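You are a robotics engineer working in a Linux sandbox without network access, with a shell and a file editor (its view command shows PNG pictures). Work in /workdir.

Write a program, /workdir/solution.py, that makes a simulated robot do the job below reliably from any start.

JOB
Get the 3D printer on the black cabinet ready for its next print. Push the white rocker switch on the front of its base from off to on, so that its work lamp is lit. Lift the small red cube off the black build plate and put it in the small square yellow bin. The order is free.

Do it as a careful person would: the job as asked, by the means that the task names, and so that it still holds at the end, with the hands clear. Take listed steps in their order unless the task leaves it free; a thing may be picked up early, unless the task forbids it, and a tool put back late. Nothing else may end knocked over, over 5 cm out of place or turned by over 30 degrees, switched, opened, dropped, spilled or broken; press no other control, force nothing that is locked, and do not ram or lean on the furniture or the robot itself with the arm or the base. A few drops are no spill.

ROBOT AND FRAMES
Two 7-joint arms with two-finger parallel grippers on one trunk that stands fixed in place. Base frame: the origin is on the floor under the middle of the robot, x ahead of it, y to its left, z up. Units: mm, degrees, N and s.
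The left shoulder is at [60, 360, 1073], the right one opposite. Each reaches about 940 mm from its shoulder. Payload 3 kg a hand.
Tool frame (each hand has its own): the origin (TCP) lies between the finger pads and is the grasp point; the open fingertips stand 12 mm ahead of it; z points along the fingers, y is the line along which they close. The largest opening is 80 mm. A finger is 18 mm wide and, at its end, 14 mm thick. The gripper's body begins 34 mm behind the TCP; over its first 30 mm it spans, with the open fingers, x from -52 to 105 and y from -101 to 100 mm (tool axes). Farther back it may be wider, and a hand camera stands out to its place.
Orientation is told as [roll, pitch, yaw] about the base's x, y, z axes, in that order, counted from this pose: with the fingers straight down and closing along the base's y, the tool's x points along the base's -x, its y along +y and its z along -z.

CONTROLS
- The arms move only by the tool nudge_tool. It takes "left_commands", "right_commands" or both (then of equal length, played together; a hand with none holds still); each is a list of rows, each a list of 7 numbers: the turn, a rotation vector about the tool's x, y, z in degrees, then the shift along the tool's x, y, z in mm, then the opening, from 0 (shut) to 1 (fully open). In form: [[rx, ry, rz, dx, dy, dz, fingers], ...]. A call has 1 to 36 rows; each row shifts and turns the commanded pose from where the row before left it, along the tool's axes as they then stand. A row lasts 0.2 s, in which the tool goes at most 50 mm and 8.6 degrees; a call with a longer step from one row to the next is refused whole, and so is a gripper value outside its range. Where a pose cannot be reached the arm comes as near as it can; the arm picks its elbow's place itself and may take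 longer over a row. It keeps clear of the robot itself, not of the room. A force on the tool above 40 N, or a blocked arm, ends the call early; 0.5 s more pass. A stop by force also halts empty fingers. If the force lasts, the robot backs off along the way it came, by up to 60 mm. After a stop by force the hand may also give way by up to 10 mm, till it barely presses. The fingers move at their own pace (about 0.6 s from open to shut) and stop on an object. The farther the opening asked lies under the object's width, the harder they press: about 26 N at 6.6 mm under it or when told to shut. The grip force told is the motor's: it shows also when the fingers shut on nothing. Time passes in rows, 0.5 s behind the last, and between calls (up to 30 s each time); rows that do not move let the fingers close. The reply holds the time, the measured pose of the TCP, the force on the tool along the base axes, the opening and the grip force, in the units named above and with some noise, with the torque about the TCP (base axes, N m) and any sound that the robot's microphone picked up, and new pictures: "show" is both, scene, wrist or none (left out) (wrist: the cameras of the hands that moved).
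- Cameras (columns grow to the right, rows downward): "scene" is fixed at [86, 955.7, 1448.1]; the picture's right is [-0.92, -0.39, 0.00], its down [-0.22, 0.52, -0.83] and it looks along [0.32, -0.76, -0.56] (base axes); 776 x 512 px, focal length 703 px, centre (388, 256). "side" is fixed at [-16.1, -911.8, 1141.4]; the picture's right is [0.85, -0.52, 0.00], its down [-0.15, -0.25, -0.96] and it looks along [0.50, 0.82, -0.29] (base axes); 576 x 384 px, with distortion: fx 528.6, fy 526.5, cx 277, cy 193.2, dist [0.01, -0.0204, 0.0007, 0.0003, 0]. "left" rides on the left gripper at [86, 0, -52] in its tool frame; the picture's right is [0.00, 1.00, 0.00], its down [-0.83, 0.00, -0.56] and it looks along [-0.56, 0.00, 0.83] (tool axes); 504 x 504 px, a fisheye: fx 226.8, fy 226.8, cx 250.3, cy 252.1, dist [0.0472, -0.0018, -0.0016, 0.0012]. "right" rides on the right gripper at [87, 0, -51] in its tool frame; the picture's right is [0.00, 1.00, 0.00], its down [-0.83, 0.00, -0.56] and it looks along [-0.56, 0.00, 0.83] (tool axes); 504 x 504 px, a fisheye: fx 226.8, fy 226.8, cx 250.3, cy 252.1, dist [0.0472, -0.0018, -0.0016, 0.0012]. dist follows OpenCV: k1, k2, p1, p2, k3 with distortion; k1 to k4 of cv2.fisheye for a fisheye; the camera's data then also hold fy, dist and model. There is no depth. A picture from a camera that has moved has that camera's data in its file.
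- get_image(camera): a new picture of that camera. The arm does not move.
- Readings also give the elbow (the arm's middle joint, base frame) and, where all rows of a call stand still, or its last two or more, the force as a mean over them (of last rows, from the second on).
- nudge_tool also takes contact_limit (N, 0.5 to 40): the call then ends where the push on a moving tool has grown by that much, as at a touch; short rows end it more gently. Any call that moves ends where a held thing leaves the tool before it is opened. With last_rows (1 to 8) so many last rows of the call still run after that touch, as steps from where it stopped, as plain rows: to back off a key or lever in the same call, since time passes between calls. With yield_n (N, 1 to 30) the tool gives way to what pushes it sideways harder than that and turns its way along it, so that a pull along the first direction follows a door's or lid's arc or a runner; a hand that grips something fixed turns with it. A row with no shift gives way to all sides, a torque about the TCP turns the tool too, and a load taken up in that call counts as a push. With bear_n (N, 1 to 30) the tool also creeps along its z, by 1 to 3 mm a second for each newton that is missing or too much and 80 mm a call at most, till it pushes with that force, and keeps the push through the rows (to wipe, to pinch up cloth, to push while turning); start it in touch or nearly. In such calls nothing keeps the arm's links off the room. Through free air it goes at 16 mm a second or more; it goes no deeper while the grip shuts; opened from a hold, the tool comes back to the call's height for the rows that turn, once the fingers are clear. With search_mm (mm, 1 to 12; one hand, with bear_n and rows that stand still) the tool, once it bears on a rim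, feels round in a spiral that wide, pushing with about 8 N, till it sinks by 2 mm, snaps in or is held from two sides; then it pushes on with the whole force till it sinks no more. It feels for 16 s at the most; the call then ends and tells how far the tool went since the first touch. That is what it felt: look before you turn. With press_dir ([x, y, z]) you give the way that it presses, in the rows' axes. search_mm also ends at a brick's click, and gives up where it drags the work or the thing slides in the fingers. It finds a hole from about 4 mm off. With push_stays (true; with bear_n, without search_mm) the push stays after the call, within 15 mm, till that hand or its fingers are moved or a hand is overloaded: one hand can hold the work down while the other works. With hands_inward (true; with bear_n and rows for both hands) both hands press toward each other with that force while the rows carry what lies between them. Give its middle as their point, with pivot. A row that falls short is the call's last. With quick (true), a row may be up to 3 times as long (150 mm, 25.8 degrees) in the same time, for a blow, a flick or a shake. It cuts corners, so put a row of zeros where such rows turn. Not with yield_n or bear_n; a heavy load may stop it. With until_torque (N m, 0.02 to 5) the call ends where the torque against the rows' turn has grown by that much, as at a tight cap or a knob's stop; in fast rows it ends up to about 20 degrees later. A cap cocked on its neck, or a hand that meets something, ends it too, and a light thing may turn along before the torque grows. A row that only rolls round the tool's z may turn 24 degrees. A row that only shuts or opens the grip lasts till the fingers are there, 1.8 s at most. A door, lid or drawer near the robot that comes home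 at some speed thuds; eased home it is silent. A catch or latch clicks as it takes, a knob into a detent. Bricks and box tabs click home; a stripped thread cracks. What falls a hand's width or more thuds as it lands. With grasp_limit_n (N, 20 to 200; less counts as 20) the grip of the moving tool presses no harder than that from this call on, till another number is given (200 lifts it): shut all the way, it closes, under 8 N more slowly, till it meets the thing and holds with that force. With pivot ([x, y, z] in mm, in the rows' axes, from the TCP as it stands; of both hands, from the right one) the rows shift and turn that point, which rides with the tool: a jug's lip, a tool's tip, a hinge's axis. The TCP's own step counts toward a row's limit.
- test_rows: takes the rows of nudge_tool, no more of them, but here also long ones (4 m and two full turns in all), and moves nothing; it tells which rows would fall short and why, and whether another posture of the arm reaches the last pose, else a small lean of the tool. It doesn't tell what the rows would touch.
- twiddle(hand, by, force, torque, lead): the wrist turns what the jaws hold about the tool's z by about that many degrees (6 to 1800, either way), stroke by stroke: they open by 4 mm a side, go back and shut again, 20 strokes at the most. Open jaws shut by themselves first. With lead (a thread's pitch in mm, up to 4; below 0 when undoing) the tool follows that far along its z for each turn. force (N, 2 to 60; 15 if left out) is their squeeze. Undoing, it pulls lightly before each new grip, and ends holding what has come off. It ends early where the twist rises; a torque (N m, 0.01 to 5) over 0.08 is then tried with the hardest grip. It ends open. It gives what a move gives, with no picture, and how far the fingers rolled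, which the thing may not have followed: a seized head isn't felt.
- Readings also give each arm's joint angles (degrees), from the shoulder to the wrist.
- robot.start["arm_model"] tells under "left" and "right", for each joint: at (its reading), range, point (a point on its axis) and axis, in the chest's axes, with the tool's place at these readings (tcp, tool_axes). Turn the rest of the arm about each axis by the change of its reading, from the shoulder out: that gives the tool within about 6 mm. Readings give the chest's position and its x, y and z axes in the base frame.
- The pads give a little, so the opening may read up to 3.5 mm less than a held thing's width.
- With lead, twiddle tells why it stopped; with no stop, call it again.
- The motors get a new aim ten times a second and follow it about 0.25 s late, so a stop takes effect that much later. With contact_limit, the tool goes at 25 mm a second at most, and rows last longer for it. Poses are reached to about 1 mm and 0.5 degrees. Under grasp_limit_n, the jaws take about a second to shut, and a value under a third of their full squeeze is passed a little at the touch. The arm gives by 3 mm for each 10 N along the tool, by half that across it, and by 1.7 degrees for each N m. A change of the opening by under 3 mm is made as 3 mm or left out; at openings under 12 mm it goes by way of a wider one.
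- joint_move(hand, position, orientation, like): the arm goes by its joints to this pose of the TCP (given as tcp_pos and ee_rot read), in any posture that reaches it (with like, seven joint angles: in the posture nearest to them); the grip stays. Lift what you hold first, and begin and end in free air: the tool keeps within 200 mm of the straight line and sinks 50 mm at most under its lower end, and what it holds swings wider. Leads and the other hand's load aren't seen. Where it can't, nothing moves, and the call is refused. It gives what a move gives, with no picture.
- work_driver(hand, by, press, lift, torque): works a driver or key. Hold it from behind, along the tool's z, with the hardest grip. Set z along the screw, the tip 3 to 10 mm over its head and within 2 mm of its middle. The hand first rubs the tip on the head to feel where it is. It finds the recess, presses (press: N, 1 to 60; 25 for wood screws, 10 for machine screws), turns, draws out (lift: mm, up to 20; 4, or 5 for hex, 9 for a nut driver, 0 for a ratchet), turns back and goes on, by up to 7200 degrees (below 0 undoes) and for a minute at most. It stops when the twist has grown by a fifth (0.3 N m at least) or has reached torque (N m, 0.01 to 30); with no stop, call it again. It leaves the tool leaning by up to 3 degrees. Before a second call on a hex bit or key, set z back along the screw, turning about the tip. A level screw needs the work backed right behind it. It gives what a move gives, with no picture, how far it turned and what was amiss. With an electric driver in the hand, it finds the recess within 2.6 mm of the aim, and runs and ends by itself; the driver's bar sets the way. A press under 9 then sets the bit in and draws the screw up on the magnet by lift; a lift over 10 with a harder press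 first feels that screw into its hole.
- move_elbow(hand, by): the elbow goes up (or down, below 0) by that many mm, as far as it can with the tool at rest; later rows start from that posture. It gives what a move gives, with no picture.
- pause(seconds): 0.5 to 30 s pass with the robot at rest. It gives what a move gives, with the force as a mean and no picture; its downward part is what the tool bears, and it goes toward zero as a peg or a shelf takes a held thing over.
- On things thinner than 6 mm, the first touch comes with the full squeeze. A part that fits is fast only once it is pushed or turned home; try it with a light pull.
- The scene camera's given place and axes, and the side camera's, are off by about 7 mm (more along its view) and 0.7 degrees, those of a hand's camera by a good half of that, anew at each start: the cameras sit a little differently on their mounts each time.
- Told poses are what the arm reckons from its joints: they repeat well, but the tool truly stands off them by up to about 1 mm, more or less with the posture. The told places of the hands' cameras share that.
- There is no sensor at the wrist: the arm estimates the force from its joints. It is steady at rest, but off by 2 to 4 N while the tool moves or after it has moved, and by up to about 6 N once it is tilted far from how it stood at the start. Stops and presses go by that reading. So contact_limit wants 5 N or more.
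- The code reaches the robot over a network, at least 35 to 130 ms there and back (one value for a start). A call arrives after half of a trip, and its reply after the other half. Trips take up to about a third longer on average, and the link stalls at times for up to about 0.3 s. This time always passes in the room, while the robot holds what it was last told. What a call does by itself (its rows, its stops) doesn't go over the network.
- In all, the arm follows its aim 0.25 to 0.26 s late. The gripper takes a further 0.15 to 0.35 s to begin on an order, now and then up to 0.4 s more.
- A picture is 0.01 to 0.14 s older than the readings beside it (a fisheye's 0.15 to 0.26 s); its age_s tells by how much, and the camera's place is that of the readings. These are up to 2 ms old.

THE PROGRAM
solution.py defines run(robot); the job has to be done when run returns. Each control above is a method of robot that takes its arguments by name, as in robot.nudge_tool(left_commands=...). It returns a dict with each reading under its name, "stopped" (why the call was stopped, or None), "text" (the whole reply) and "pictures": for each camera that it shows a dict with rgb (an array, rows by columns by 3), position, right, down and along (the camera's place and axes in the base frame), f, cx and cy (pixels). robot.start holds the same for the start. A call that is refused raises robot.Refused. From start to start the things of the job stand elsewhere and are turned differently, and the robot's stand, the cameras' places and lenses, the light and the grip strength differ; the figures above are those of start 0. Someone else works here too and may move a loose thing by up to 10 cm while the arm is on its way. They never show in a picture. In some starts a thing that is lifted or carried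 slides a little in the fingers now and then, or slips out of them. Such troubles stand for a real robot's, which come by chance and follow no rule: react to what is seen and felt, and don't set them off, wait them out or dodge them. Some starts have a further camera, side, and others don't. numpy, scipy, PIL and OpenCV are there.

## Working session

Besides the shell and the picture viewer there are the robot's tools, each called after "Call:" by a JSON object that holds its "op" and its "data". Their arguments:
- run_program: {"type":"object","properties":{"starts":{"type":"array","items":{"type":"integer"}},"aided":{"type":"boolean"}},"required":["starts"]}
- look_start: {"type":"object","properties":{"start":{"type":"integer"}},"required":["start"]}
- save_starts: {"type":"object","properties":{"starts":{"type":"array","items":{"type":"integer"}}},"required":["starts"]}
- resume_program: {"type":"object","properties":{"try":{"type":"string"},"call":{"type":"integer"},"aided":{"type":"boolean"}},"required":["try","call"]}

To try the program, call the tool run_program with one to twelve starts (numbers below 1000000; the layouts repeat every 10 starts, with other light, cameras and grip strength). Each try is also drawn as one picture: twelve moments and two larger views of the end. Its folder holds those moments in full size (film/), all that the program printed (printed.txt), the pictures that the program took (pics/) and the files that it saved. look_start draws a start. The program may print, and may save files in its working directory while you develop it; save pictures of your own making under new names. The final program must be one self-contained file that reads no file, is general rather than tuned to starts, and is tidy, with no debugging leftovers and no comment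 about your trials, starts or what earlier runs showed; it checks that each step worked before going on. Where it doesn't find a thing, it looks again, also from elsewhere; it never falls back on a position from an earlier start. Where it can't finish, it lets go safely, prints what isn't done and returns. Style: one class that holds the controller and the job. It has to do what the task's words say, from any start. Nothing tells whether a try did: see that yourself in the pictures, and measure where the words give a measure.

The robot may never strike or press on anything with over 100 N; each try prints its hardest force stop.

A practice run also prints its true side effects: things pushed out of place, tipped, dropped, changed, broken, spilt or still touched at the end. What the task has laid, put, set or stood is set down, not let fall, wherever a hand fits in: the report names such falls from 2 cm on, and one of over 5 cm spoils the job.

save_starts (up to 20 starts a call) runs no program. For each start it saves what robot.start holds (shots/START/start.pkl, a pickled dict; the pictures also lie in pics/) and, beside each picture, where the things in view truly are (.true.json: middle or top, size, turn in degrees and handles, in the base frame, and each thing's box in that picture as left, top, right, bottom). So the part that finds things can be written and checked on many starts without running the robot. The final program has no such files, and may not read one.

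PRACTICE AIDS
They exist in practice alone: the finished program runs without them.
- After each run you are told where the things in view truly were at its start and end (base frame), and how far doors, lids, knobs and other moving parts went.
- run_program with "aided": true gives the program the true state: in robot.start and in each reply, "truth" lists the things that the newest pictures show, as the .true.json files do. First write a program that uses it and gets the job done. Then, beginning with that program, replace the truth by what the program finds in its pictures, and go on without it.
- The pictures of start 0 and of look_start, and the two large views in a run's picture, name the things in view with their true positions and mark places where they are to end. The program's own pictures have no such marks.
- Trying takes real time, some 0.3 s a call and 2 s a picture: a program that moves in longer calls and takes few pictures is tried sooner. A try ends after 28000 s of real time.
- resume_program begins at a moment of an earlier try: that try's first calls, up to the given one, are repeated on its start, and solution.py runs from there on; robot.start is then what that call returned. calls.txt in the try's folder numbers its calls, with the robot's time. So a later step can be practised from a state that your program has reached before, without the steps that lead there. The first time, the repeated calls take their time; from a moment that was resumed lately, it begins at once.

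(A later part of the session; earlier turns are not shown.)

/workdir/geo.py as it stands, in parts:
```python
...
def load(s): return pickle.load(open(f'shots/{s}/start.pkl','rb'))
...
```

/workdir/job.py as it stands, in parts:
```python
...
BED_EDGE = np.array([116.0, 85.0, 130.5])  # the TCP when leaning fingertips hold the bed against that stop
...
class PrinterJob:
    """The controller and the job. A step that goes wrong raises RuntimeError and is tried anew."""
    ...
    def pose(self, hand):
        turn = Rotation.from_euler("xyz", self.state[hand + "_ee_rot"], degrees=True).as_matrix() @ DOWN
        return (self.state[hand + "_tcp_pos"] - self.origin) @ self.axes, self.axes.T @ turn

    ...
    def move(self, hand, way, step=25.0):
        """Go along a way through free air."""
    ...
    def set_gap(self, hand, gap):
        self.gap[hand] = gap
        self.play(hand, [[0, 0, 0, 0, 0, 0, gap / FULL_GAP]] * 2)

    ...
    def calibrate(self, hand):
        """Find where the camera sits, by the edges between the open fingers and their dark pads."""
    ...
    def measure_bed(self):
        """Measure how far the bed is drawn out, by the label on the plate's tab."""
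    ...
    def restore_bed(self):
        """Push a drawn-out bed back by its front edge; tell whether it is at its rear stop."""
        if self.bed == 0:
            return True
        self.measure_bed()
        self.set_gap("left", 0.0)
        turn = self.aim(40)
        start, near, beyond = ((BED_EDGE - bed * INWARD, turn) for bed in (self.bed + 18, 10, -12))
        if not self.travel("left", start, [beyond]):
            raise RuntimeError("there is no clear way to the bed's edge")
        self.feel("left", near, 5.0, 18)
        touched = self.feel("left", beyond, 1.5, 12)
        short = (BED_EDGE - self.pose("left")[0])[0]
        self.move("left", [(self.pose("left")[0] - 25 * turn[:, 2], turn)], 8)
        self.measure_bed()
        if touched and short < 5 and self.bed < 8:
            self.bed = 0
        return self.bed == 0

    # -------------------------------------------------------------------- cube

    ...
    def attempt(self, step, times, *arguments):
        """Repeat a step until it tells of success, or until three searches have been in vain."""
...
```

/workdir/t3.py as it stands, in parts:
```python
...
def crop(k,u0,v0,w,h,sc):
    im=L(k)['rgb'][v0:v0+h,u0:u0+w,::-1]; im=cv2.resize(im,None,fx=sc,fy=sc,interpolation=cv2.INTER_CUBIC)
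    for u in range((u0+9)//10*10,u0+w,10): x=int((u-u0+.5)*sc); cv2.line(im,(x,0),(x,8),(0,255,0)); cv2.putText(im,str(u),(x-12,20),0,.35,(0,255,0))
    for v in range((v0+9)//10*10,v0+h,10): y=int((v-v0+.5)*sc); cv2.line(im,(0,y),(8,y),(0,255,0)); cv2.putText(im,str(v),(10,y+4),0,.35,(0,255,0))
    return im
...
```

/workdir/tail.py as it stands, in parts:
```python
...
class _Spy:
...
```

Call:
{"op": "run_program", "data": {"starts": [100,101,102,103,104,105,106,107,108,109]}}

```text
start 100: the program ran to its end; ended at 133 s after 105 calls; force stops 0; side effects: none; picture: runs/037_start100/film.png
truly, at the start (base frame, mm): three-d printer light switch middle [575.0, -150.0, 651.0], turned to -12.0 degrees (shut -12.0, open 12.0); test cube middle [763.0, -20.0, 747.0], turned -90.0 degrees; printed bin middle [523.0, 334.0, 620.0], turned 85.0 degrees; filament feed tube middle [744.0, -302.0, 1018.0]; filament dryer dry button middle [721.0, -397.0, 812.0], slid to -0.0 (shut 0.0, open 3.0); print head middle [716.0, -170.0, 831.0], slid to -0.0 (shut -14.0, open 280.0); three-d printer file button middle [596.0, -274.0, 665.0], slid to -0.0 (shut 0.0, open 3.0); three-d printer print button middle [596.0, -236.0, 665.0], slid to -0.0 (shut 0.0, open 3.0); filament spool middle [885.0, -412.0, 879.0], turned -172.0 degrees; print head cable middle [727.0, 25.0, 905.0]; filament dryer heat dial middle [716.0, -557.0, 812.0], turned to 0.0 degrees (shut 0.0, open 120.0); three-d printer purge button middle [578.0, -274.0, 649.0], slid to -0.0 (shut 0.0, open 3.0); three-d printer heat button middle [578.0, -236.0, 649.0], slid to -0.0 (shut 0.0, open 3.0); filament spool middle [885.0, -492.0, 879.0], turned -172.0 degrees; purge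 bin middle [725.0, -262.0, 660.0], turned -90.0 degrees; filament supply tube middle [896.0, -294.0, 753.0]
truly, at the end (base frame, mm): three-d printer light switch middle [577.0, -150.0, 651.0], turned to 12.0 degrees (shut -12.0, open 12.0); test cube middle [524.0, 336.0, 616.0], turned -141.0 degrees; printed bin middle [523.0, 334.0, 620.0], turned 85.0 degrees; soldering mat middle [455.0, -558.0, 763.0], turned -89.0 degrees; filament feed tube middle [744.0, -302.0, 1018.0]; magnetic hook middle [327.0, -430.0, 651.0], turned -90.0 degrees; filament dryer dry button middle [721.0, -397.0, 812.0], slid to -0.0 (shut 0.0, open 3.0); magnetic hook middle [363.0, -386.0, 621.0], turned 180.0 degrees; print head middle [716.0, -170.0, 831.0], slid to -0.0 (shut -14.0, open 280.0); three-d printer file button middle [596.0, -274.0, 665.0], slid to -0.0 (shut 0.0, open 3.0); three-d printer purge button middle [578.0, -274.0, 649.0], slid to -0.0 (shut 0.0, open 3.0); three-d printer print button middle [596.0, -236.0, 665.0], slid to -0.0 (shut 0.0, open 3.0); masking tape roll middle [533.0, -350.0, 620.0], turned 60.0 degrees; three-d printer heat button middle [578.0, -236.0, 649.0], slid to -0.0 (shut 0.0, open 3.0); magnetic hook middle [327.0, -418.0, 596.0], turned -90.0 degrees; tape scrap middle [476.0, -187.0, 600.0], turned -15.0 degrees
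truly, parts that move: three-d printer light switch turns from -12 (shut) to 12 (open) degrees: -12 at the start, -12 to 12 on the way, 12 at the end; filament dryer dry button slides from 0 (shut) to 3 (open) mm: -0 at the start, -0 to -0 on the way, -0 at the end; print head slides from -14 (shut) to 280 (open) mm: -0 at the start, -0 to -0 on the way, -0 at the end; three-d printer file button slides from 0 (shut) to 3 (open) mm: -0 at the start, -0 to -0 on the way, -0 at the end; three-d printer print button slides from 0 (shut) to 3 (open) mm: -0 at the start, -0 to -0 on the way, -0 at the end; filament dryer heat dial turns from 0 (shut) to 120 (open) degrees: 0 at the start, 0 to 0 on the way, 0 at the end; three-d printer purge button slides from 0 (shut) to 3 (open) mm: -0 at the start, -0 to -0 on the way, -0 at the end; three-d printer heat button slides from 0 (shut) to 3 (open) mm: -0 at the start, -0 to -0 on the way, -0 at the end
Done.

start 101: the program ran to its end; ended at 192 s after 161 calls; force stops 0; side effects: none; picture: runs/037_start101/film.png
truly, at the start (base frame, mm): three-d printer light switch middle [575.0, -100.0, 651.0], turned to -12.0 degrees (shut -12.0, open 12.0); test cube middle [763.0, 30.0, 747.0], turned -90.0 degrees; printed bin middle [584.0, 305.0, 620.0], turned -18.0 degrees; filament feed tube middle [744.0, -252.0, 1018.0]; filament dryer dry button middle [721.0, -347.0, 812.0], slid to -0.0 (shut 0.0, open 3.0); print head middle [716.0, -120.0, 831.0], slid to -0.0 (shut -14.0, open 280.0); filament spool middle [885.0, -362.0, 879.0], turned -172.0 degrees; print head cable middle [727.0, 75.0, 905.0]; filament dryer heat dial middle [716.0, -507.0, 812.0], turned to 0.0 degrees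 (shut 0.0, open 120.0); three-d printer file button middle [596.0, -224.0, 665.0], slid to -0.0 (shut 0.0, open 3.0); three-d printer print button middle [596.0, -186.0, 665.0], slid to -0.0 (shut 0.0, open 3.0); filament spool middle [885.0, -442.0, 879.0], turned -172.0 degrees; three-d printer purge button middle [578.0, -224.0, 649.0], slid to -0.0 (shut 0.0, open 3.0); filament dryer lid middle [883.0, -482.0, 940.0], turned to -0.0 degrees (shut 0.0, open 95.0); three-d printer heat button middle [578.0, -186.0, 649.0], slid to -0.0 (shut 0.0, open 3.0); soldering mat middle [455.0, -508.0, 763.0], turned -89.0 degrees
truly, at the end (base frame, mm): three-d printer light switch middle [577.0, -100.0, 651.0], turned to 12.0 degrees (shut -12.0, open 12.0); test cube middle [586.0, 304.0, 616.0], turned -148.0 degrees; printed bin middle [585.0, 305.0, 620.0], turned -18.0 degrees; soldering mat middle [455.0, -508.0, 763.0], turned -89.0 degrees; filament feed tube middle [744.0, -252.0, 1018.0]; filament dryer dry button middle [721.0, -347.0, 812.0], slid to -0.0 (shut 0.0, open 3.0); magnetic hook middle [363.0, -336.0, 621.0], turned 180.0 degrees; three-d printer file button middle [596.0, -224.0, 665.0], slid to -0.0 (shut 0.0, open 3.0); masking tape roll middle [533.0, -300.0, 620.0], turned 60.0 degrees; three-d printer purge button middle [578.0, -224.0, 649.0], slid to -0.0 (shut 0.0, open 3.0); filament dryer heat dial middle [716.0, -507.0, 812.0], turned to 0.0 degrees (shut 0.0, open 120.0); magnetic hook middle [327.0, -368.0, 596.0], turned -90.0 degrees; three-d printer print button middle [596.0, -186.0, 665.0], slid to -0.0 (shut 0.0, open 3.0); print head middle [716.0, -120.0, 831.0], slid to -0.0 (shut -14.0, open 280.0); three-d printer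 heat button middle [578.0, -186.0, 649.0], slid to -0.0 (shut 0.0, open 3.0); print head cable middle [727.0, 75.0, 905.0]
truly, parts that move: three-d printer light switch turns from -12 (shut) to 12 (open) degrees: -12 at the start, -12 to 12 on the way, 12 at the end; filament dryer dry button slides from 0 (shut) to 3 (open) mm: -0 at the start, -0 to -0 on the way, -0 at the end; print head slides from -14 (shut) to 280 (open) mm: -0 at the start, -0 to -0 on the way, -0 at the end; filament dryer heat dial turns from 0 (shut) to 120 (open) degrees: 0 at the start, 0 to 0 on the way, 0 at the end; three-d printer file button slides from 0 (shut) to 3 (open) mm: -0 at the start, -0 to -0 on the way, -0 at the end; three-d printer print button slides from 0 (shut) to 3 (open) mm: -0 at the start, -0 to -0 on the way, -0 at the end; three-d printer purge button slides from 0 (shut) to 3 (open) mm: -0 at the start, -0 to -0 on the way, -0 at the end; filament dryer lid turns from 0 (shut) to 95 (open) degrees: -0 at the start, -0 to -0 on the way, -0 at the end
restore_bed: the build plate was not found
restore_bed: the build plate was not found
restore_bed: the build plate was not found
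restore_bed: the build plate was not found
Not done: the bed is not slid back.

start 102: the program ran to its end; ended at 142 s after 102 calls; force stops 0; side effects: none; picture: runs/037_start102/film.png
truly, at the start (base frame, mm): three-d printer light switch middle [575.0, -100.0, 651.0], turned to -12.0 degrees (shut -12.0, open 12.0); test cube middle [763.0, 30.0, 747.0], turned -90.0 degrees; printed bin middle [578.0, 340.0, 620.0], turned -114.0 degrees; filament feed tube middle [744.0, -252.0, 1018.0]; print head middle [716.0, -120.0, 831.0], slid to -0.0 (shut -14.0, open 280.0); print head cable middle [727.0, 75.0, 905.0]; filament dryer dry button middle [721.0, -347.0, 812.0], slid to -0.0 (shut 0.0, open 3.0); three-d printer print button middle [596.0, -186.0, 665.0], slid to -0.0 (shut 0.0, open 3.0); three-d printer file button middle [596.0, -224.0, 665.0], slid to -0.0 (shut 0.0, open 3.0); three-d printer heat button middle [578.0, -186.0, 649.0], slid to -0.0 (shut 0.0, open 3.0); three-d printer purge button middle [578.0, -224.0, 649.0], slid to -0.0 (shut 0.0, open 3.0); three-d printer belt knob middle [491.0, 34.0, 672.0], turned to 135.0 degrees (shut 0.0, open 270.0); filament spool middle [885.0, -362.0, 879.0], turned -172.0 degrees; printer gantry middle [787.0, 108.0, 814.0], slid to -0.0 (shut -16.0, open 240.0); masking tape roll middle [533.0, -300.0, 620.0], turned 60.0 degrees; tape scrap middle [476.0, -137.0, 600.0], turned -15.0 degrees
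truly, at the end (base frame, mm): three-d printer light switch middle [577.0, -100.0, 651.0], turned to 12.0 degrees (shut -12.0, open 12.0); test cube middle [578.0, 339.0, 616.0], turned -160.0 degrees; printed bin middle [578.0, 340.0, 620.0], turned -114.0 degrees; soldering mat middle [455.0, -508.0, 763.0], turned -89.0 degrees; filament feed tube middle [744.0, -252.0, 1018.0]; filament dryer dry button middle [721.0, -347.0, 812.0], slid to -0.0 (shut 0.0, open 3.0); three-d printer file button middle [596.0, -224.0, 665.0], slid to -0.0 (shut 0.0, open 3.0); masking tape roll middle [533.0, -300.0, 620.0], turned 60.0 degrees; three-d printer purge button middle [578.0, -224.0, 649.0], slid to -0.0 (shut 0.0, open 3.0); filament dryer heat dial middle [716.0, -507.0, 812.0], turned to 0.0 degrees (shut 0.0, open 120.0); three-d printer print button middle [596.0, -186.0, 665.0], slid to -0.0 (shut 0.0, open 3.0); print head middle [716.0, -120.0, 831.0], slid to -0.0 (shut -14.0, open 280.0); three-d printer heat button middle [578.0, -186.0, 649.0], slid to -0.0 (shut 0.0, open 3.0); print head cable middle [727.0, 75.0, 905.0]; three-d printer power switch middle [650.0, 236.0, 646.0], turned to 12.0 degrees (shut -12.0, open 12.0); filament dryer hook latch middle [715.0, -600.0, 842.0], turned to 0.0 degrees (shut 0.0, open 70.0)
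truly, parts that move: three-d printer light switch turns from -12 (shut) to 12 (open) degrees: -12 at the start, -12 to 12 on the way, 12 at the end; print head slides from -14 (shut) to 280 (open) mm: -0 at the start, -0 to -0 on the way, -0 at the end; filament dryer dry button slides from 0 (shut) to 3 (open) mm: -0 at the start, -0 to -0 on the way, -0 at the end; three-d printer print button slides from 0 (shut) to 3 (open) mm: -0 at the start, -0 to -0 on the way, -0 at the end; three-d printer file button slides from 0 (shut) to 3 (open) mm: -0 at the start, -0 to -0 on the way, -0 at the end; three-d printer heat button slides from 0 (shut) to 3 (open) mm: -0 at the start, -0 to -0 on the way, -0 at the end; three-d printer purge button slides from 0 (shut) to 3 (open) mm: -0 at the start, -0 to -0 on the way, -0 at the end; three-d printer belt knob turns from 0 (shut) to 270 (open) degrees: 135 at the start, 135 to 135 on the way, 135 at the end
Done.

start 103: the program ran to its end; ended at 138 s after 105 calls; force stops 0; side effects: none; picture: runs/037_start103/film.png
truly, at the start (base frame, mm): three-d printer light switch middle [575.0, -200.0, 651.0], turned to -12.0 degrees (shut -12.0, open 12.0); test cube middle [763.0, -70.0, 747.0], turned -90.0 degrees; printed bin middle [520.0, 284.0, 620.0], turned -6.0 degrees; print head middle [716.0, -220.0, 831.0], slid to -0.0 (shut -14.0, open 280.0); filament feed tube middle [744.0, -352.0, 1018.0]; print head cable middle [727.0, -25.0, 905.0]; three-d printer print button middle [596.0, -286.0, 665.0], slid to -0.0 (shut 0.0, open 3.0); three-d printer file button middle [596.0, -324.0, 665.0], slid to -0.0 (shut 0.0, open 3.0); three-d printer heat button middle [578.0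, -286.0, 649.0], slid to -0.0 (shut 0.0, open 3.0); filament dryer dry button middle [721.0, -447.0, 812.0], slid to -0.0 (shut 0.0, open 3.0); three-d printer purge button middle [578.0, -324.0, 649.0], slid to -0.0 (shut 0.0, open 3.0); printer gantry middle [787.0, 8.0, 814.0], slid to -0.0 (shut -16.0, open 240.0); three-d printer belt knob middle [491.0, -66.0, 672.0], turned to 135.0 degrees (shut 0.0, open 270.0); three-d printer power switch middle [650.0, 136.0, 646.0], turned to 12.0 degrees (shut -12.0, open 12.0); tape scrap middle [476.0, -237.0, 600.0], turned -15.0 degrees; purge bin middle [725.0, -312.0, 660.0], turned -90.0 degrees
truly, at the end (base frame, mm): three-d printer light switch middle [577.0, -200.0, 651.0], turned to 12.0 degrees (shut -12.0, open 12.0); test cube middle [522.0, 285.0, 616.0], turned -140.0 degrees; printed bin middle [520.0, 284.0, 620.0], turned -6.0 degrees; filament feed tube middle [744.0, -352.0, 1018.0]; soldering mat middle [455.0, -608.0, 763.0], turned -89.0 degrees; print head middle [716.0, -220.0, 831.0], slid to -0.0 (shut -14.0, open 280.0); magnetic hook middle [327.0, -480.0, 651.0], turned -90.0 degrees; three-d printer file button middle [596.0, -324.0, 665.0], slid to -0.0 (shut 0.0, open 3.0); filament dryer dry button middle [721.0, -447.0, 812.0], slid to -0.0 (shut 0.0, open 3.0); three-d printer print button middle [596.0, -286.0, 665.0], slid to -0.0 (shut 0.0, open 3.0); three-d printer purge button middle [578.0, -324.0, 649.0], slid to -0.0 (shut 0.0, open 3.0); three-d printer heat button middle [578.0, -286.0, 649.0], slid to -0.0 (shut 0.0, open 3.0); magnetic hook middle [363.0, -436.0, 621.0], turned -180.0 degrees; masking tape roll middle [533.0, -400.0, 620.0], turned 60.0 degrees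; tape scrap middle [476.0, -237.0, 600.0], turned -15.0 degrees; magnetic hook middle [327.0, -468.0, 596.0], turned -90.0 degrees
truly, parts that move: three-d printer light switch turns from -12 (shut) to 12 (open) degrees: -12 at the start, -12 to 12 on the way, 12 at the end; print head slides from -14 (shut) to 280 (open) mm: -0 at the start, -0 to -0 on the way, -0 at the end; three-d printer print button slides from 0 (shut) to 3 (open) mm: -0 at the start, -0 to -0 on the way, -0 at the end; three-d printer file button slides from 0 (shut) to 3 (open) mm: -0 at the start, -0 to -0 on the way, -0 at the end; three-d printer heat button slides from 0 (shut) to 3 (open) mm: -0 at the start, -0 to -0 on the way, -0 at the end; filament dryer dry button slides from 0 (shut) to 3 (open) mm: -0 at the start, -0 to -0 on the way, -0 at the end; three-d printer purge button slides from 0 (shut) to 3 (open) mm: -0 at the start, -0 to -0 on the way, -0 at the end; printer gantry slides from -16 (shut) to 240 (open) mm: -0 at the start, -0 to -0 on the way, -0 at the end
Done.

start 104: the program ran to its end; ended at 134 s after 102 calls; force stops 0; side effects: none; picture: runs/037_start104/film.png
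truly, at the start (base frame, mm): three-d printer light switch middle [575.0, -200.0, 651.0], turned to -12.0 degrees (shut -12.0, open 12.0); test cube middle [763.0, -70.0, 747.0], turned -90.0 degrees; printed bin middle [606.0, 263.0, 620.0], turned -10.0 degrees; print head middle [716.0, -220.0, 831.0], slid to -0.0 (shut -14.0, open 280.0); filament feed tube middle [744.0, -352.0, 1018.0]; filament dryer dry button middle [721.0, -447.0, 812.0], slid to -0.0 (shut 0.0, open 3.0); three-d printer print button middle [596.0, -286.0, 665.0], slid to -0.0 (shut 0.0, open 3.0); three-d printer file button middle [596.0, -324.0, 665.0], slid to -0.0 (shut 0.0, open 3.0); three-d printer heat button middle [578.0, -286.0, 649.0], slid to -0.0 (shut 0.0, open 3.0); print head cable middle [727.0, -25.0, 905.0]; three-d printer purge button middle [578.0, -324.0, 649.0], slid to -0.0 (shut 0.0, open 3.0); three-d printer belt knob middle [491.0, -66.0, 672.0], turned to 135.0 degrees (shut 0.0, open 270.0); printer gantry middle [787.0, 8.0, 814.0], slid to -0.0 (shut -16.0, open 240.0); masking tape roll middle [533.0, -400.0, 620.0], turned 60.0 degrees; tape scrap middle [476.0, -237.0, 600.0], turned -15.0 degrees; purge bin middle [725.0, -312.0, 660.0], turned -90.0 degrees
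truly, at the end (base frame, mm): three-d printer light switch middle [577.0, -200.0, 651.0], turned to 12.0 degrees (shut -12.0, open 12.0); test cube middle [607.0, 264.0, 616.0], turned -140.0 degrees; printed bin middle [606.0, 263.0, 620.0], turned -10.0 degrees; filament feed tube middle [744.0, -352.0, 1018.0]; soldering mat middle [455.0, -608.0, 763.0], turned -89.0 degrees; print head middle [716.0, -220.0, 831.0], slid to -0.0 (shut -14.0, open 280.0); magnetic hook middle [327.0, -480.0, 651.0], turned -90.0 degrees; three-d printer file button middle [596.0, -324.0, 665.0], slid to -0.0 (shut 0.0, open 3.0); filament dryer dry button middle [721.0, -447.0, 812.0], slid to -0.0 (shut 0.0, open 3.0); three-d printer print button middle [596.0, -286.0, 665.0], slid to -0.0 (shut 0.0, open 3.0); three-d printer purge button middle [578.0, -324.0, 649.0], slid to -0.0 (shut 0.0, open 3.0); three-d printer heat button middle [578.0, -286.0, 649.0], slid to -0.0 (shut 0.0, open 3.0); magnetic hook middle [363.0, -436.0, 621.0], turned 180.0 degrees; masking tape roll middle [533.0, -400.0, 620.0], turned 60.0 degrees; tape scrap middle [476.0, -237.0, 600.0], turned -15.0 degrees; magnetic hook middle [327.0, -468.0, 596.0], turned -90.0 degrees
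truly, parts that move: three-d printer light switch turns from -12 (shut) to 12 (open) degrees: -12 at the start, -12 to 12 on the way, 12 at the end; print head slides from -14 (shut) to 280 (open) mm: -0 at the start, -0 to -0 on the way, -0 at the end; filament dryer dry button slides from 0 (shut) to 3 (open) mm: -0 at the start, -0 to -0 on the way, -0 at the end; three-d printer print button slides from 0 (shut) to 3 (open) mm: -0 at the start, -0 to -0 on the way, -0 at the end; three-d printer file button slides from 0 (shut) to 3 (open) mm: -0 at the start, -0 to -0 on the way, -0 at the end; three-d printer heat button slides from 0 (shut) to 3 (open) mm: -0 at the start, -0 to -0 on the way, -0 at the end; three-d printer purge button slides from 0 (shut) to 3 (open) mm: -0 at the start, -0 to -0 on the way, -0 at the end; three-d printer belt knob turns from 0 (shut) to 270 (open) degrees: 135 at the start, 135 to 135 on the way, 135 at the end
Done.

start 105: the program ran to its end; ended at 137 s after 102 calls; force stops 0; side effects: none; picture: runs/037_start105/film.png
truly, at the start (base frame, mm): three-d printer light switch middle [575.0, -150.0, 651.0], turned to -12.0 degrees (shut -12.0, open 12.0); test cube middle [763.0, -20.0, 747.0], turned -90.0 degrees; printed bin middle [622.0, 322.0, 620.0], turned 95.0 degrees; filament feed tube middle [744.0, -302.0, 1018.0]; print head middle [716.0, -170.0, 831.0], slid to -0.0 (shut -14.0, open 280.0); print head cable middle [727.0, 25.0, 905.0]; filament dryer dry button middle [721.0, -397.0, 812.0], slid to -0.0 (shut 0.0, open 3.0); three-d printer print button middle [596.0, -236.0, 665.0], slid to -0.0 (shut 0.0, open 3.0); three-d printer file button middle [596.0,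 -274.0, 665.0], slid to -0.0 (shut 0.0, open 3.0); three-d printer heat button middle [578.0, -236.0, 649.0], slid to -0.0 (shut 0.0, open 3.0); three-d printer purge button middle [578.0, -274.0, 649.0], slid to -0.0 (shut 0.0, open 3.0); printer gantry middle [787.0, 58.0, 814.0], slid to -0.0 (shut -16.0, open 240.0); three-d printer power switch middle [650.0, 186.0, 646.0], turned to 12.0 degrees (shut -12.0, open 12.0); soldering mat middle [455.0, -558.0, 763.0], turned -89.0 degrees; black camera lead middle [734.0, 269.0, 642.0]; three-d printer belt knob middle [491.0, -16.0, 672.0], turned to 135.0 degrees (shut 0.0, open 270.0)
truly, at the end (base frame, mm): three-d printer light switch middle [577.0, -150.0, 651.0], turned to 12.0 degrees (shut -12.0, open 12.0); test cube middle [621.0, 322.0, 616.0], turned -130.0 degrees; printed bin middle [623.0, 322.0, 620.0], turned 95.0 degrees; soldering mat middle [455.0, -558.0, 763.0], turned -89.0 degrees; filament feed tube middle [744.0, -302.0, 1018.0]; magnetic hook middle [327.0, -430.0, 651.0], turned -90.0 degrees; filament dryer dry button middle [721.0, -397.0, 812.0], slid to -0.0 (shut 0.0, open 3.0); magnetic hook middle [363.0, -386.0, 621.0], turned 180.0 degrees; print head middle [716.0, -170.0, 831.0], slid to -0.0 (shut -14.0, open 280.0); three-d printer file button middle [596.0, -274.0, 665.0], slid to -0.0 (shut 0.0, open 3.0); three-d printer purge button middle [578.0, -274.0, 649.0], slid to -0.0 (shut 0.0, open 3.0); three-d printer print button middle [596.0, -236.0, 665.0], slid to -0.0 (shut 0.0, open 3.0); masking tape roll middle [533.0, -350.0, 620.0], turned 60.0 degrees; three-d printer heat button middle [578.0, -236.0, 649.0], slid to -0.0 (shut 0.0, open 3.0); magnetic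 hook middle [327.0, -418.0, 596.0], turned -90.0 degrees; tape scrap middle [476.0, -187.0, 600.0], turned -15.0 degrees
truly, parts that move: three-d printer light switch turns from -12 (shut) to 12 (open) degrees: -12 at the start, -12 to 12 on the way, 12 at the end; print head slides from -14 (shut) to 280 (open) mm: -0 at the start, -0 to -0 on the way, -0 at the end; filament dryer dry button slides from 0 (shut) to 3 (open) mm: -0 at the start, -0 to -0 on the way, -0 at the end; three-d printer print button slides from 0 (shut) to 3 (open) mm: -0 at the start, -0 to -0 on the way, -0 at the end; three-d printer file button slides from 0 (shut) to 3 (open) mm: -0 at the start, -0 to -0 on the way, -0 at the end; three-d printer heat button slides from 0 (shut) to 3 (open) mm: -0 at the start, -0 to -0 on the way, -0 at the end; three-d printer purge button slides from 0 (shut) to 3 (open) mm: -0 at the start, -0 to -0 on the way, -0 at the end; printer gantry slides from -16 (shut) to 240 (open) mm: -0 at the start, -0 to -0 on the way, -0 at the end
Done.

start 106: the program ran to its end; ended at 130 s after 102 calls; force stops 1, the hardest at 40 N; side effects: none; picture: runs/037_start106/film.png
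truly, at the start (base frame, mm): three-d printer light switch middle [575.0, -200.0, 651.0], turned to -12.0 degrees (shut -12.0, open 12.0); test cube middle [763.0, -70.0, 747.0], turned -90.0 degrees; printed bin middle [605.0, 234.0, 620.0], turned 31.0 degrees; filament feed tube middle [744.0, -352.0, 1018.0]; filament dryer dry button middle [721.0, -447.0, 812.0], slid to -0.0 (shut 0.0, open 3.0); print head middle [716.0, -220.0, 831.0], slid to -0.0 (shut -14.0, open 280.0); print head cable middle [727.0, -25.0, 905.0]; filament dryer heat dial middle [716.0, -607.0, 812.0], turned to 0.0 degrees (shut 0.0, open 120.0); filament spool middle [885.0, -462.0, 879.0], turned -172.0 degrees; soldering mat middle [455.0, -608.0, 763.0], turned -89.0 degrees; three-d printer file button middle [596.0, -324.0, 665.0], slid to -0.0 (shut 0.0, open 3.0); three-d printer print button middle [596.0, -286.0, 665.0], slid to -0.0 (shut 0.0, open 3.0); filament dryer lid middle [883.0, -582.0, 940.0], turned to -0.0 degrees (shut 0.0, open 95.0); filament spool middle [885.0, -542.0, 879.0], turned -172.0 degrees; three-d printer purge button middle [578.0, -324.0, 649.0], slid to -0.0 (shut 0.0, open 3.0); three-d printer heat button middle [578.0, -286.0, 649.0], slid to -0.0 (shut 0.0, open 3.0)
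truly, at the end (base frame, mm): three-d printer light switch middle [577.0, -200.0, 651.0], turned to 12.0 degrees (shut -12.0, open 12.0); test cube middle [605.0, 234.0, 616.0], turned -109.0 degrees; printed bin middle [606.0, 234.0, 620.0], turned 31.0 degrees; filament feed tube middle [744.0, -352.0, 1018.0]; soldering mat middle [455.0, -608.0, 763.0], turned -89.0 degrees; print head middle [716.0, -220.0, 831.0], slid to -0.0 (shut -14.0, open 280.0); magnetic hook middle [327.0, -480.0, 651.0], turned -90.0 degrees; three-d printer file button middle [596.0, -324.0, 665.0], slid to -0.0 (shut 0.0, open 3.0); filament dryer dry button middle [721.0, -447.0, 812.0], slid to -0.0 (shut 0.0, open 3.0); three-d printer print button middle [596.0, -286.0, 665.0], slid to -0.0 (shut 0.0, open 3.0); three-d printer purge button middle [578.0, -324.0, 649.0], slid to -0.0 (shut 0.0, open 3.0); three-d printer heat button middle [578.0, -286.0, 649.0], slid to -0.0 (shut 0.0, open 3.0); magnetic hook middle [363.0, -436.0, 621.0], turned 180.0 degrees; masking tape roll middle [533.0, -400.0, 620.0], turned 60.0 degrees; tape scrap middle [476.0, -237.0, 600.0], turned -15.0 degrees; magnetic hook middle [327.0, -468.0, 596.0], turned -90.0 degrees
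truly, parts that move: three-d printer light switch turns from -12 (shut) to 12 (open) degrees: -12 at the start, -12 to 12 on the way, 12 at the end; filament dryer dry button slides from 0 (shut) to 3 (open) mm: -0 at the start, -0 to -0 on the way, -0 at the end; print head slides from -14 (shut) to 280 (open) mm: -0 at the start, -0 to -0 on the way, -0 at the end; filament dryer heat dial turns from 0 (shut) to 120 (open) degrees: 0 at the start, 0 to 0 on the way, 0 at the end; three-d printer file button slides from 0 (shut) to 3 (open) mm: -0 at the start, -0 to -0 on the way, -0 at the end; three-d printer print button slides from 0 (shut) to 3 (open) mm: -0 at the start, -0 to -0 on the way, -0 at the end; filament dryer lid turns from 0 (shut) to 95 (open) degrees: -0 at the start, -0 to -0 on the way, -0 at the end; three-d printer purge button slides from 0 (shut) to 3 (open) mm: -0 at the start, -0 to -0 on the way, -0 at the end
Done.

start 107: the program ran to its end; ended at 133 s after 105 calls; force stops 0; side effects: none; picture: runs/037_start107/film.png
truly, at the start (base frame, mm): three-d printer light switch middle [575.0, -200.0, 651.0], turned to -12.0 degrees (shut -12.0, open 12.0); test cube middle [763.0, -70.0, 747.0], turned -90.0 degrees; printed bin middle [532.0, 250.0, 620.0], turned -143.0 degrees; print head middle [716.0, -220.0, 831.0], slid to -0.0 (shut -14.0, open 280.0); three-d printer print button middle [596.0, -286.0, 665.0], slid to -0.0 (shut 0.0, open 3.0); filament feed tube middle [744.0, -352.0, 1018.0]; three-d printer file button middle [596.0, -324.0, 665.0], slid to -0.0 (shut 0.0, open 3.0); three-d printer heat button middle [578.0, -286.0, 649.0], slid to -0.0 (shut 0.0, open 3.0); three-d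 printer purge button middle [578.0, -324.0, 649.0], slid to -0.0 (shut 0.0, open 3.0); three-d printer belt knob middle [491.0, -66.0, 672.0], turned to 135.0 degrees (shut 0.0, open 270.0); tape scrap middle [476.0, -237.0, 600.0], turned -15.0 degrees; filament dryer dry button middle [721.0, -447.0, 812.0], slid to -0.0 (shut 0.0, open 3.0); print head cable middle [727.0, -25.0, 905.0]; masking tape roll middle [533.0, -400.0, 620.0], turned 60.0 degrees; magnetic hook middle [363.0, -436.0, 621.0], turned 180.0 degrees; soldering mat middle [455.0, -608.0, 763.0], turned -89.0 degrees
truly, at the end (base frame, mm): three-d printer light switch middle [577.0, -200.0, 651.0], turned to 12.0 degrees (shut -12.0, open 12.0); test cube middle [532.0, 249.0, 616.0], turned -99.0 degrees; printed bin middle [532.0, 250.0, 620.0], turned -143.0 degrees; filament feed tube middle [744.0, -352.0, 1018.0]; soldering mat middle [455.0, -608.0, 763.0], turned -89.0 degrees; print head middle [716.0, -220.0, 831.0], slid to -0.0 (shut -14.0, open 280.0); three-d printer file button middle [596.0, -324.0, 665.0], slid to -0.0 (shut 0.0, open 3.0); filament dryer dry button middle [721.0, -447.0, 812.0], slid to -0.0 (shut 0.0, open 3.0); three-d printer print button middle [596.0, -286.0, 665.0], slid to -0.0 (shut 0.0, open 3.0); three-d printer purge button middle [578.0, -324.0, 649.0], slid to -0.0 (shut 0.0, open 3.0); three-d printer heat button middle [578.0, -286.0, 649.0], slid to -0.0 (shut 0.0, open 3.0); magnetic hook middle [363.0, -436.0, 621.0], turned 180.0 degrees; masking tape roll middle [533.0, -400.0, 620.0], turned 60.0 degrees; tape scrap middle [476.0, -237.0, 600.0], turned -15.0 degrees; magnetic hook middle [327.0, -468.0, 596.0], turned -90.0 degrees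; three-d printer belt knob middle [491.0, -66.0, 672.0], turned to 135.0 degrees (shut 0.0, open 270.0)
truly, parts that move: three-d printer light switch turns from -12 (shut) to 12 (open) degrees: -12 at the start, -12 to 12 on the way, 12 at the end; print head slides from -14 (shut) to 280 (open) mm: -0 at the start, -0 to -0 on the way, -0 at the end; three-d printer print button slides from 0 (shut) to 3 (open) mm: -0 at the start, -0 to -0 on the way, -0 at the end; three-d printer file button slides from 0 (shut) to 3 (open) mm: -0 at the start, -0 to -0 on the way, -0 at the end; three-d printer heat button slides from 0 (shut) to 3 (open) mm: -0 at the start, -0 to -0 on the way, -0 at the end; three-d printer purge button slides from 0 (shut) to 3 (open) mm: -0 at the start, -0 to -0 on the way, -0 at the end; three-d printer belt knob turns from 0 (shut) to 270 (open) degrees: 135 at the start, 135 to 135 on the way, 135 at the end; filament dryer dry button slides from 0 (shut) to 3 (open) mm: -0 at the start, -0 to -0 on the way, -0 at the end
Done.

start 108: the program ran to its end; ended at 134 s after 105 calls; force stops 0; side effects: none; picture: runs/037_start108/film.png
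truly, at the start (base frame, mm): three-d printer light switch middle [575.0, -150.0, 651.0], turned to -12.0 degrees (shut -12.0, open 12.0); test cube middle [763.0, -20.0, 747.0], turned -90.0 degrees; printed bin middle [540.0, 230.0, 620.0], turned -121.0 degrees; filament feed tube middle [744.0, -302.0, 1018.0]; filament dryer dry button middle [721.0, -397.0, 812.0], slid to -0.0 (shut 0.0, open 3.0); print head middle [716.0, -170.0, 831.0], slid to -0.0 (shut -14.0, open 280.0); print head cable middle [727.0, 25.0, 905.0]; filament dryer heat dial middle [716.0, -557.0, 812.0], turned to 0.0 degrees (shut 0.0, open 120.0); three-d printer power switch middle [650.0, 186.0, 646.0], turned to 12.0 degrees (shut -12.0, open 12.0); filament spool middle [885.0, -412.0, 879.0], turned -172.0 degrees; printer gantry middle [787.0, 58.0, 814.0], slid to -0.0 (shut -16.0, open 240.0); three-d printer file button middle [596.0, -274.0, 665.0], slid to -0.0 (shut 0.0, open 3.0); soldering mat middle [455.0, -558.0, 763.0], turned -89.0 degrees; three-d printer print button middle [596.0, -236.0, 665.0], slid to -0.0 (shut 0.0, open 3.0); black camera lead middle [734.0, 269.0, 642.0]; filament spool middle [885.0, -492.0, 879.0], turned -172.0 degrees
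truly, at the end (base frame, mm): three-d printer light switch middle [577.0, -150.0, 651.0], turned to 11.9 degrees (shut -12.0, open 12.0); test cube middle [541.0, 231.0, 616.0], turned -160.0 degrees; printed bin middle [540.0, 230.0, 620.0], turned -121.0 degrees; soldering mat middle [455.0, -558.0, 763.0], turned -89.0 degrees; filament feed tube middle [744.0, -302.0, 1018.0]; filament dryer dry button middle [721.0, -397.0, 812.0], slid to -0.0 (shut 0.0, open 3.0); magnetic hook middle [363.0, -386.0, 621.0], turned 180.0 degrees; print head middle [716.0, -170.0, 831.0], slid to -0.0 (shut -14.0, open 280.0); three-d printer file button middle [596.0, -274.0, 665.0], slid to -0.0 (shut 0.0, open 3.0); three-d printer purge button middle [578.0, -274.0, 649.0], slid to -0.0 (shut 0.0, open 3.0); three-d printer print button middle [596.0, -236.0, 665.0], slid to -0.0 (shut 0.0, open 3.0); masking tape roll middle [533.0, -350.0, 620.0], turned 60.0 degrees; three-d printer heat button middle [578.0, -236.0, 649.0], slid to -0.0 (shut 0.0, open 3.0); magnetic hook middle [327.0, -418.0, 596.0], turned -90.0 degrees; filament dryer heat dial middle [716.0, -557.0, 812.0], turned to 0.0 degrees (shut 0.0, open 120.0); tape scrap middle [476.0, -187.0, 600.0], turned -15.0 degrees
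truly, parts that move: three-d printer light switch turns from -12 (shut) to 12 (open) degrees: -12 at the start, -12 to 11.9 on the way, 11.9 at the end; filament dryer dry button slides from 0 (shut) to 3 (open) mm: -0 at the start, -0 to -0 on the way, -0 at the end; print head slides from -14 (shut) to 280 (open) mm: -0 at the start, -0 to -0 on the way, -0 at the end; filament dryer heat dial turns from 0 (shut) to 120 (open) degrees: 0 at the start, 0 to 0 on the way, 0 at the end; three-d printer power switch turns from -12 (shut) to 12 (open) degrees: 12 at the start, 12 to 12 on the way, 12 at the end; printer gantry slides from -16 (shut) to 240 (open) mm: -0 at the start, -0 to -0 on the way, -0 at the end; three-d printer file button slides from 0 (shut) to 3 (open) mm: -0 at the start, -0 to -0 on the way, -0 at the end; three-d printer print button slides from 0 (shut) to 3 (open) mm: -0 at the start, -0 to -0 on the way, -0 at the end
Done.

start 109: the program ran to its end; ended at 158 s after 117 calls; force stops 0; side effects: none; picture: runs/037_start109/film.png
truly, at the start (base frame, mm): three-d printer light switch middle [575.0, -150.0, 651.0], turned to -12.0 degrees (shut -12.0, open 12.0); test cube middle [763.0, -20.0, 747.0], turned -90.0 degrees; printed bin middle [574.0, 256.0, 620.0], turned 94.0 degrees; print head cable middle [727.0, 25.0, 905.0]; filament feed tube middle [744.0, -302.0, 1018.0]; print head middle [716.0, -170.0, 831.0], slid to -0.0 (shut -14.0, open 280.0); printer gantry middle [787.0, 58.0, 814.0], slid to -0.0 (shut -16.0, open 240.0); three-d printer power switch middle [650.0, 186.0, 646.0], turned to 12.0 degrees (shut -12.0, open 12.0); filament dryer dry button middle [721.0, -397.0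, 812.0], slid to -0.0 (shut 0.0, open 3.0); three-d printer print button middle [596.0, -236.0, 665.0], slid to -0.0 (shut 0.0, open 3.0); black camera lead middle [734.0, 269.0, 642.0]; three-d printer file button middle [596.0, -274.0, 665.0], slid to -0.0 (shut 0.0, open 3.0); orange camera lead middle [733.0, 267.0, 634.0]; three-d printer heat button middle [578.0, -236.0, 649.0], slid to -0.0 (shut 0.0, open 3.0); three-d printer belt knob middle [491.0, -16.0, 672.0], turned to 135.0 degrees (shut 0.0, open 270.0); three-d printer purge button middle [578.0, -274.0, 649.0], slid to -0.0 (shut 0.0, open 3.0)
truly, at the end (base frame, mm): three-d printer light switch middle [577.0, -150.0, 651.0], turned to 11.8 degrees (shut -12.0, open 12.0); test cube middle [574.0, 257.0, 616.0], turned -130.0 degrees; printed bin middle [575.0, 256.0, 620.0], turned 94.0 degrees; soldering mat middle [455.0, -558.0, 763.0], turned -89.0 degrees; filament feed tube middle [744.0, -302.0, 1018.0]; magnetic hook middle [327.0, -430.0, 651.0], turned -90.0 degrees; filament dryer dry button middle [721.0, -397.0, 812.0], slid to -0.0 (shut 0.0, open 3.0); magnetic hook middle [363.0, -386.0, 621.0], turned -180.0 degrees; three-d printer file button middle [596.0, -274.0, 665.0], slid to -0.0 (shut 0.0, open 3.0); print head middle [716.0, -170.0, 831.0], slid to -0.0 (shut -14.0, open 280.0); three-d printer purge button middle [578.0, -274.0, 649.0], slid to -0.0 (shut 0.0, open 3.0); three-d printer print button middle [596.0, -236.0, 665.0], slid to -0.0 (shut 0.0, open 3.0); masking tape roll middle [533.0, -350.0, 620.0], turned 60.0 degrees; three-d printer heat button middle [578.0, -236.0, 649.0], slid to -0.0 (shut 0.0, open 3.0); magnetic hook middle [327.0, -418.0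, 596.0], turned -90.0 degrees; tape scrap middle [476.0, -187.0, 600.0], turned -15.0 degrees
truly, parts that move: three-d printer light switch turns from -12 (shut) to 12 (open) degrees: -12 at the start, -12 to 11.8 on the way, 11.8 at the end; print head slides from -14 (shut) to 280 (open) mm: -0 at the start, -0 to -0 on the way, -0 at the end; printer gantry slides from -16 (shut) to 240 (open) mm: -0 at the start, -0 to -0 on the way, -0 at the end; three-d printer power switch turns from -12 (shut) to 12 (open) degrees: 12 at the start, 12 to 12 on the way, 12 at the end; filament dryer dry button slides from 0 (shut) to 3 (open) mm: -0 at the start, -0 to -0 on the way, -0 at the end; three-d printer print button slides from 0 (shut) to 3 (open) mm: -0 at the start, -0 to -0 on the way, -0 at the end; three-d printer file button slides from 0 (shut) to 3 (open) mm: -0 at the start, -0 to -0 on the way, -0 at the end; three-d printer heat button slides from 0 (shut) to 3 (open) mm: -0 at the start, -0 to -0 on the way, -0 at the end
Done.
```

```bash
cd /workdir && sed -n '88,135p' runs/037_start101/calls.txt | awk '{printf "%s:%s:%s ",$1,$2,substr($4,1,3)}'; echo; python - <<'E'
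from PIL import Image
import glob,json
fs=sorted(glob.glob('runs/037_start101/pics/*_left.png'))
for f in fs[-14:]:
    j=json.load(open(f[:-4]+'.json')); print(f[-12:],[round(x) for x in j['position']])
fs=[fs[i] for i in (-13,-12,-11,-10,-2,-1)]
W=Image.new('RGB',(1260,840))
for i,f in enumerate(fs):
    W.paste(Image.open(f).crop((42,0,462,420)),((i%3)*420,(i//3)*420))
W.save('v1.png')
E
```

```text
88:110.6:nud 89:110.7:tes 90:112.4:nud 91:112.5:get 92:114.3:nud 93:114.4:get 94:114.6:tes 95:116.6:nud 96:116.7:get 97:116.8:tes 98:118.2:nud 99:118.2:get 100:118.5:tes 101:119.9:nud 102:119.9:get 103:123.2:nud 104:124.9:nud 105:127.7:nud 106:127.8:get 107:127.9:tes 108:129.7:nud 109:131.3:tes 110:136.1:nud 111:136.1:get 112:141.8:nud 113:141.9:get 114:143.6:nud 115:146.1:nud 116:147.7:nud 117:147.7:get 118:147.9:get 119:148.1:tes 120:151.0:nud 121:151.1:get 122:151.2:tes 123:152.6:nud 124:152.6:get 125:153.0:tes 126:156.0:nud 127:156.0:get 128:157.9:nud 129:158.0:tes 130:160.5:nud 131:168.2:nud 132:171.5:nud 133:173.1:nud 134:173.2:tes 135:176.7:nud 
134_left.png [539, 383, 664]
138_left.png [538, 383, 734]
139_left.png [538, 383, 734]
143_left.png [520, 362, 797]
146_left.png [520, 283, 798]
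149_left.png [372, 48, 917]
160_left.png [371, 49, 917]
163_left.png [371, 88, 968]
166_left.png [372, 47, 917]
170_left.png [371, 89, 967]
173_left.png [371, 48, 918]
176_left.png [373, 90, 968]
179_left.png [371, 48, 918]
182_left.png [372, 89, 968]
```

View /workdir/v1.png

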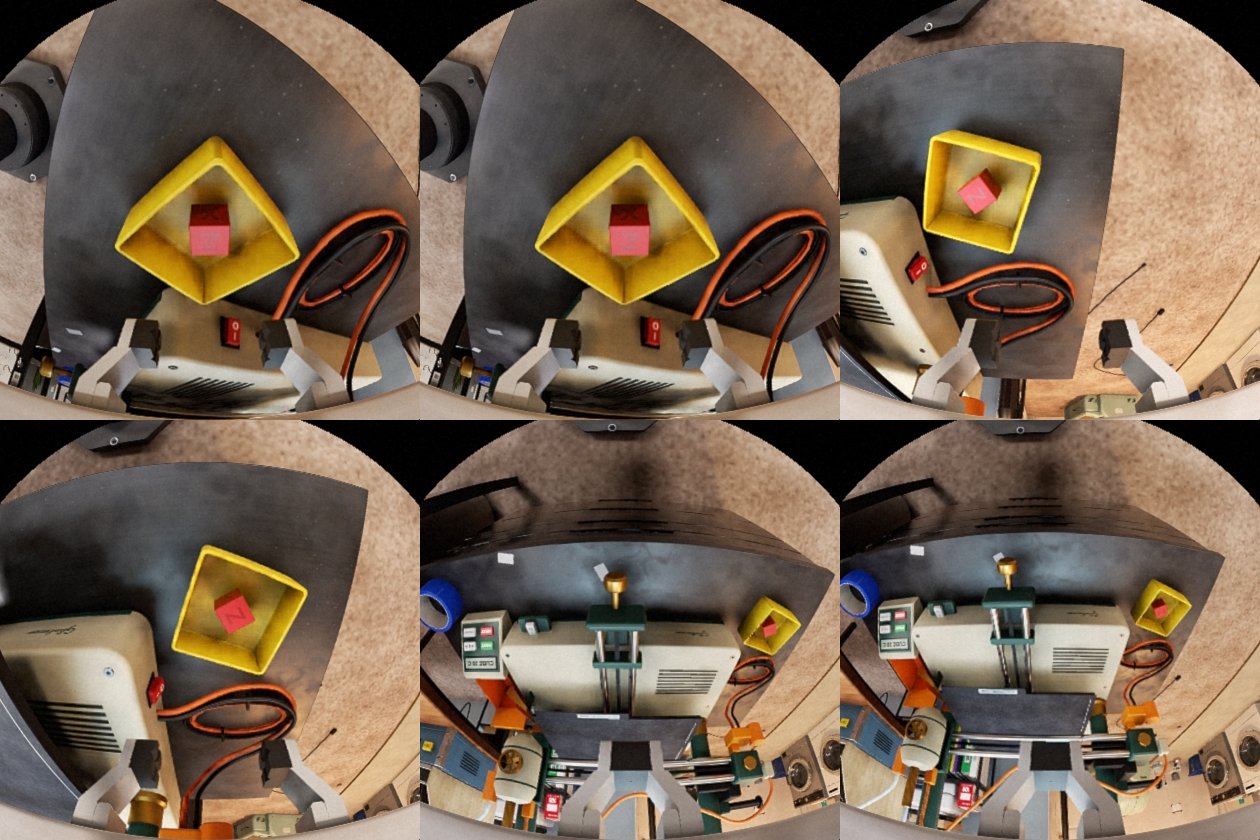

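```bash
cd /workdir && python - <<'E'
s=open('job.py').read()
old='''        short = (BED_EDGE - self.pose("left")[0])[0]
        self.move("left", [(self.pose("left")[0] - 25 * turn[:, 2], turn)], 8)
        self.measure_bed()
        if touched and short < 5 and self.bed < 8:
            self.bed = 0
        return self.bed == 0
'''
new='''        short = (BED_EDGE - self.pose("left")[0])[0]
        self.bed = min(self.bed, short)
        self.move("left", [(self.pose("left")[0] - 25 * turn[:, 2], turn)], 8)
        self.measure_bed()
        if touched and short < 5 and self.bed < 8:
            self.bed = 0
        return self.bed == 0
'''
assert old in s; open('job.py','w').write(s.replace(old,new))
E
cat > exp5.py <<'E'

def run(robot):
    J=PrinterJob(_Spy(robot)); J.origin=np.array([576.5,30,600]); J.gap={'left':48.,'right':0.}; J.bed=170
    J.seen['cube']=np.array([0,300,15,0.])
    J.set_gap('left',80.); J.calibrate('left')
    print(J.attempt(J.restore_bed,4), J.bed)
E
cat job.py tail.py exp5.py > solution.py; grep -n -i "stop" runs/037_start106/calls.txt | head; cat runs/037_start106/printed.txt; awk '{printf "%s:%s:%s ",$1,$2,substr($4,1,3)}' runs/037_start106/calls.txt | cut -c400-1100
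```

```text
Done.
get 36:44.7:tes 37:45.8:nud 38:45.9:get 39:46.5:tes 40:48.5:nud 41:48.5:get 42:50.4:nud 43:50.7:tes 44:54.4:nud 45:55.8:nud 46:58.0:nud 47:59.5:nud 48:63.3:nud 49:64.3:nud 50:65.8:nud 51:65.9:tes 52:67.7:nud 53:67.7:get 54:69.6:nud 55:69.6:get 56:69.8:tes 57:71.4:nud 58:71.4:get 59:71.6:tes 60:72.7:nud 61:72.8:get 62:73.2:tes 63:74.5:nud 64:74.5:get 65:77.8:nud 66:79.7:nud 67:82.5:nud 68:82.6:get 69:82.7:tes 70:84.5:nud 71:86.0:tes 72:91.2:nud 73:91.2:get 74:97.1:nud 75:97.2:get 76:98.8:nud 77:101.3:nud 78:102.7:nud 79:102.7:get 80:102.9:get 81:103.1:tes 82:104.7:nud 83:104.7:get 84:104.8:tes 85:106.4:nud 86:106.4:get 87:106.8:tes 88:109.5:nud 89:109.6:get 90:111.6:nud 91:111.7:tes 92:113.7:n
```

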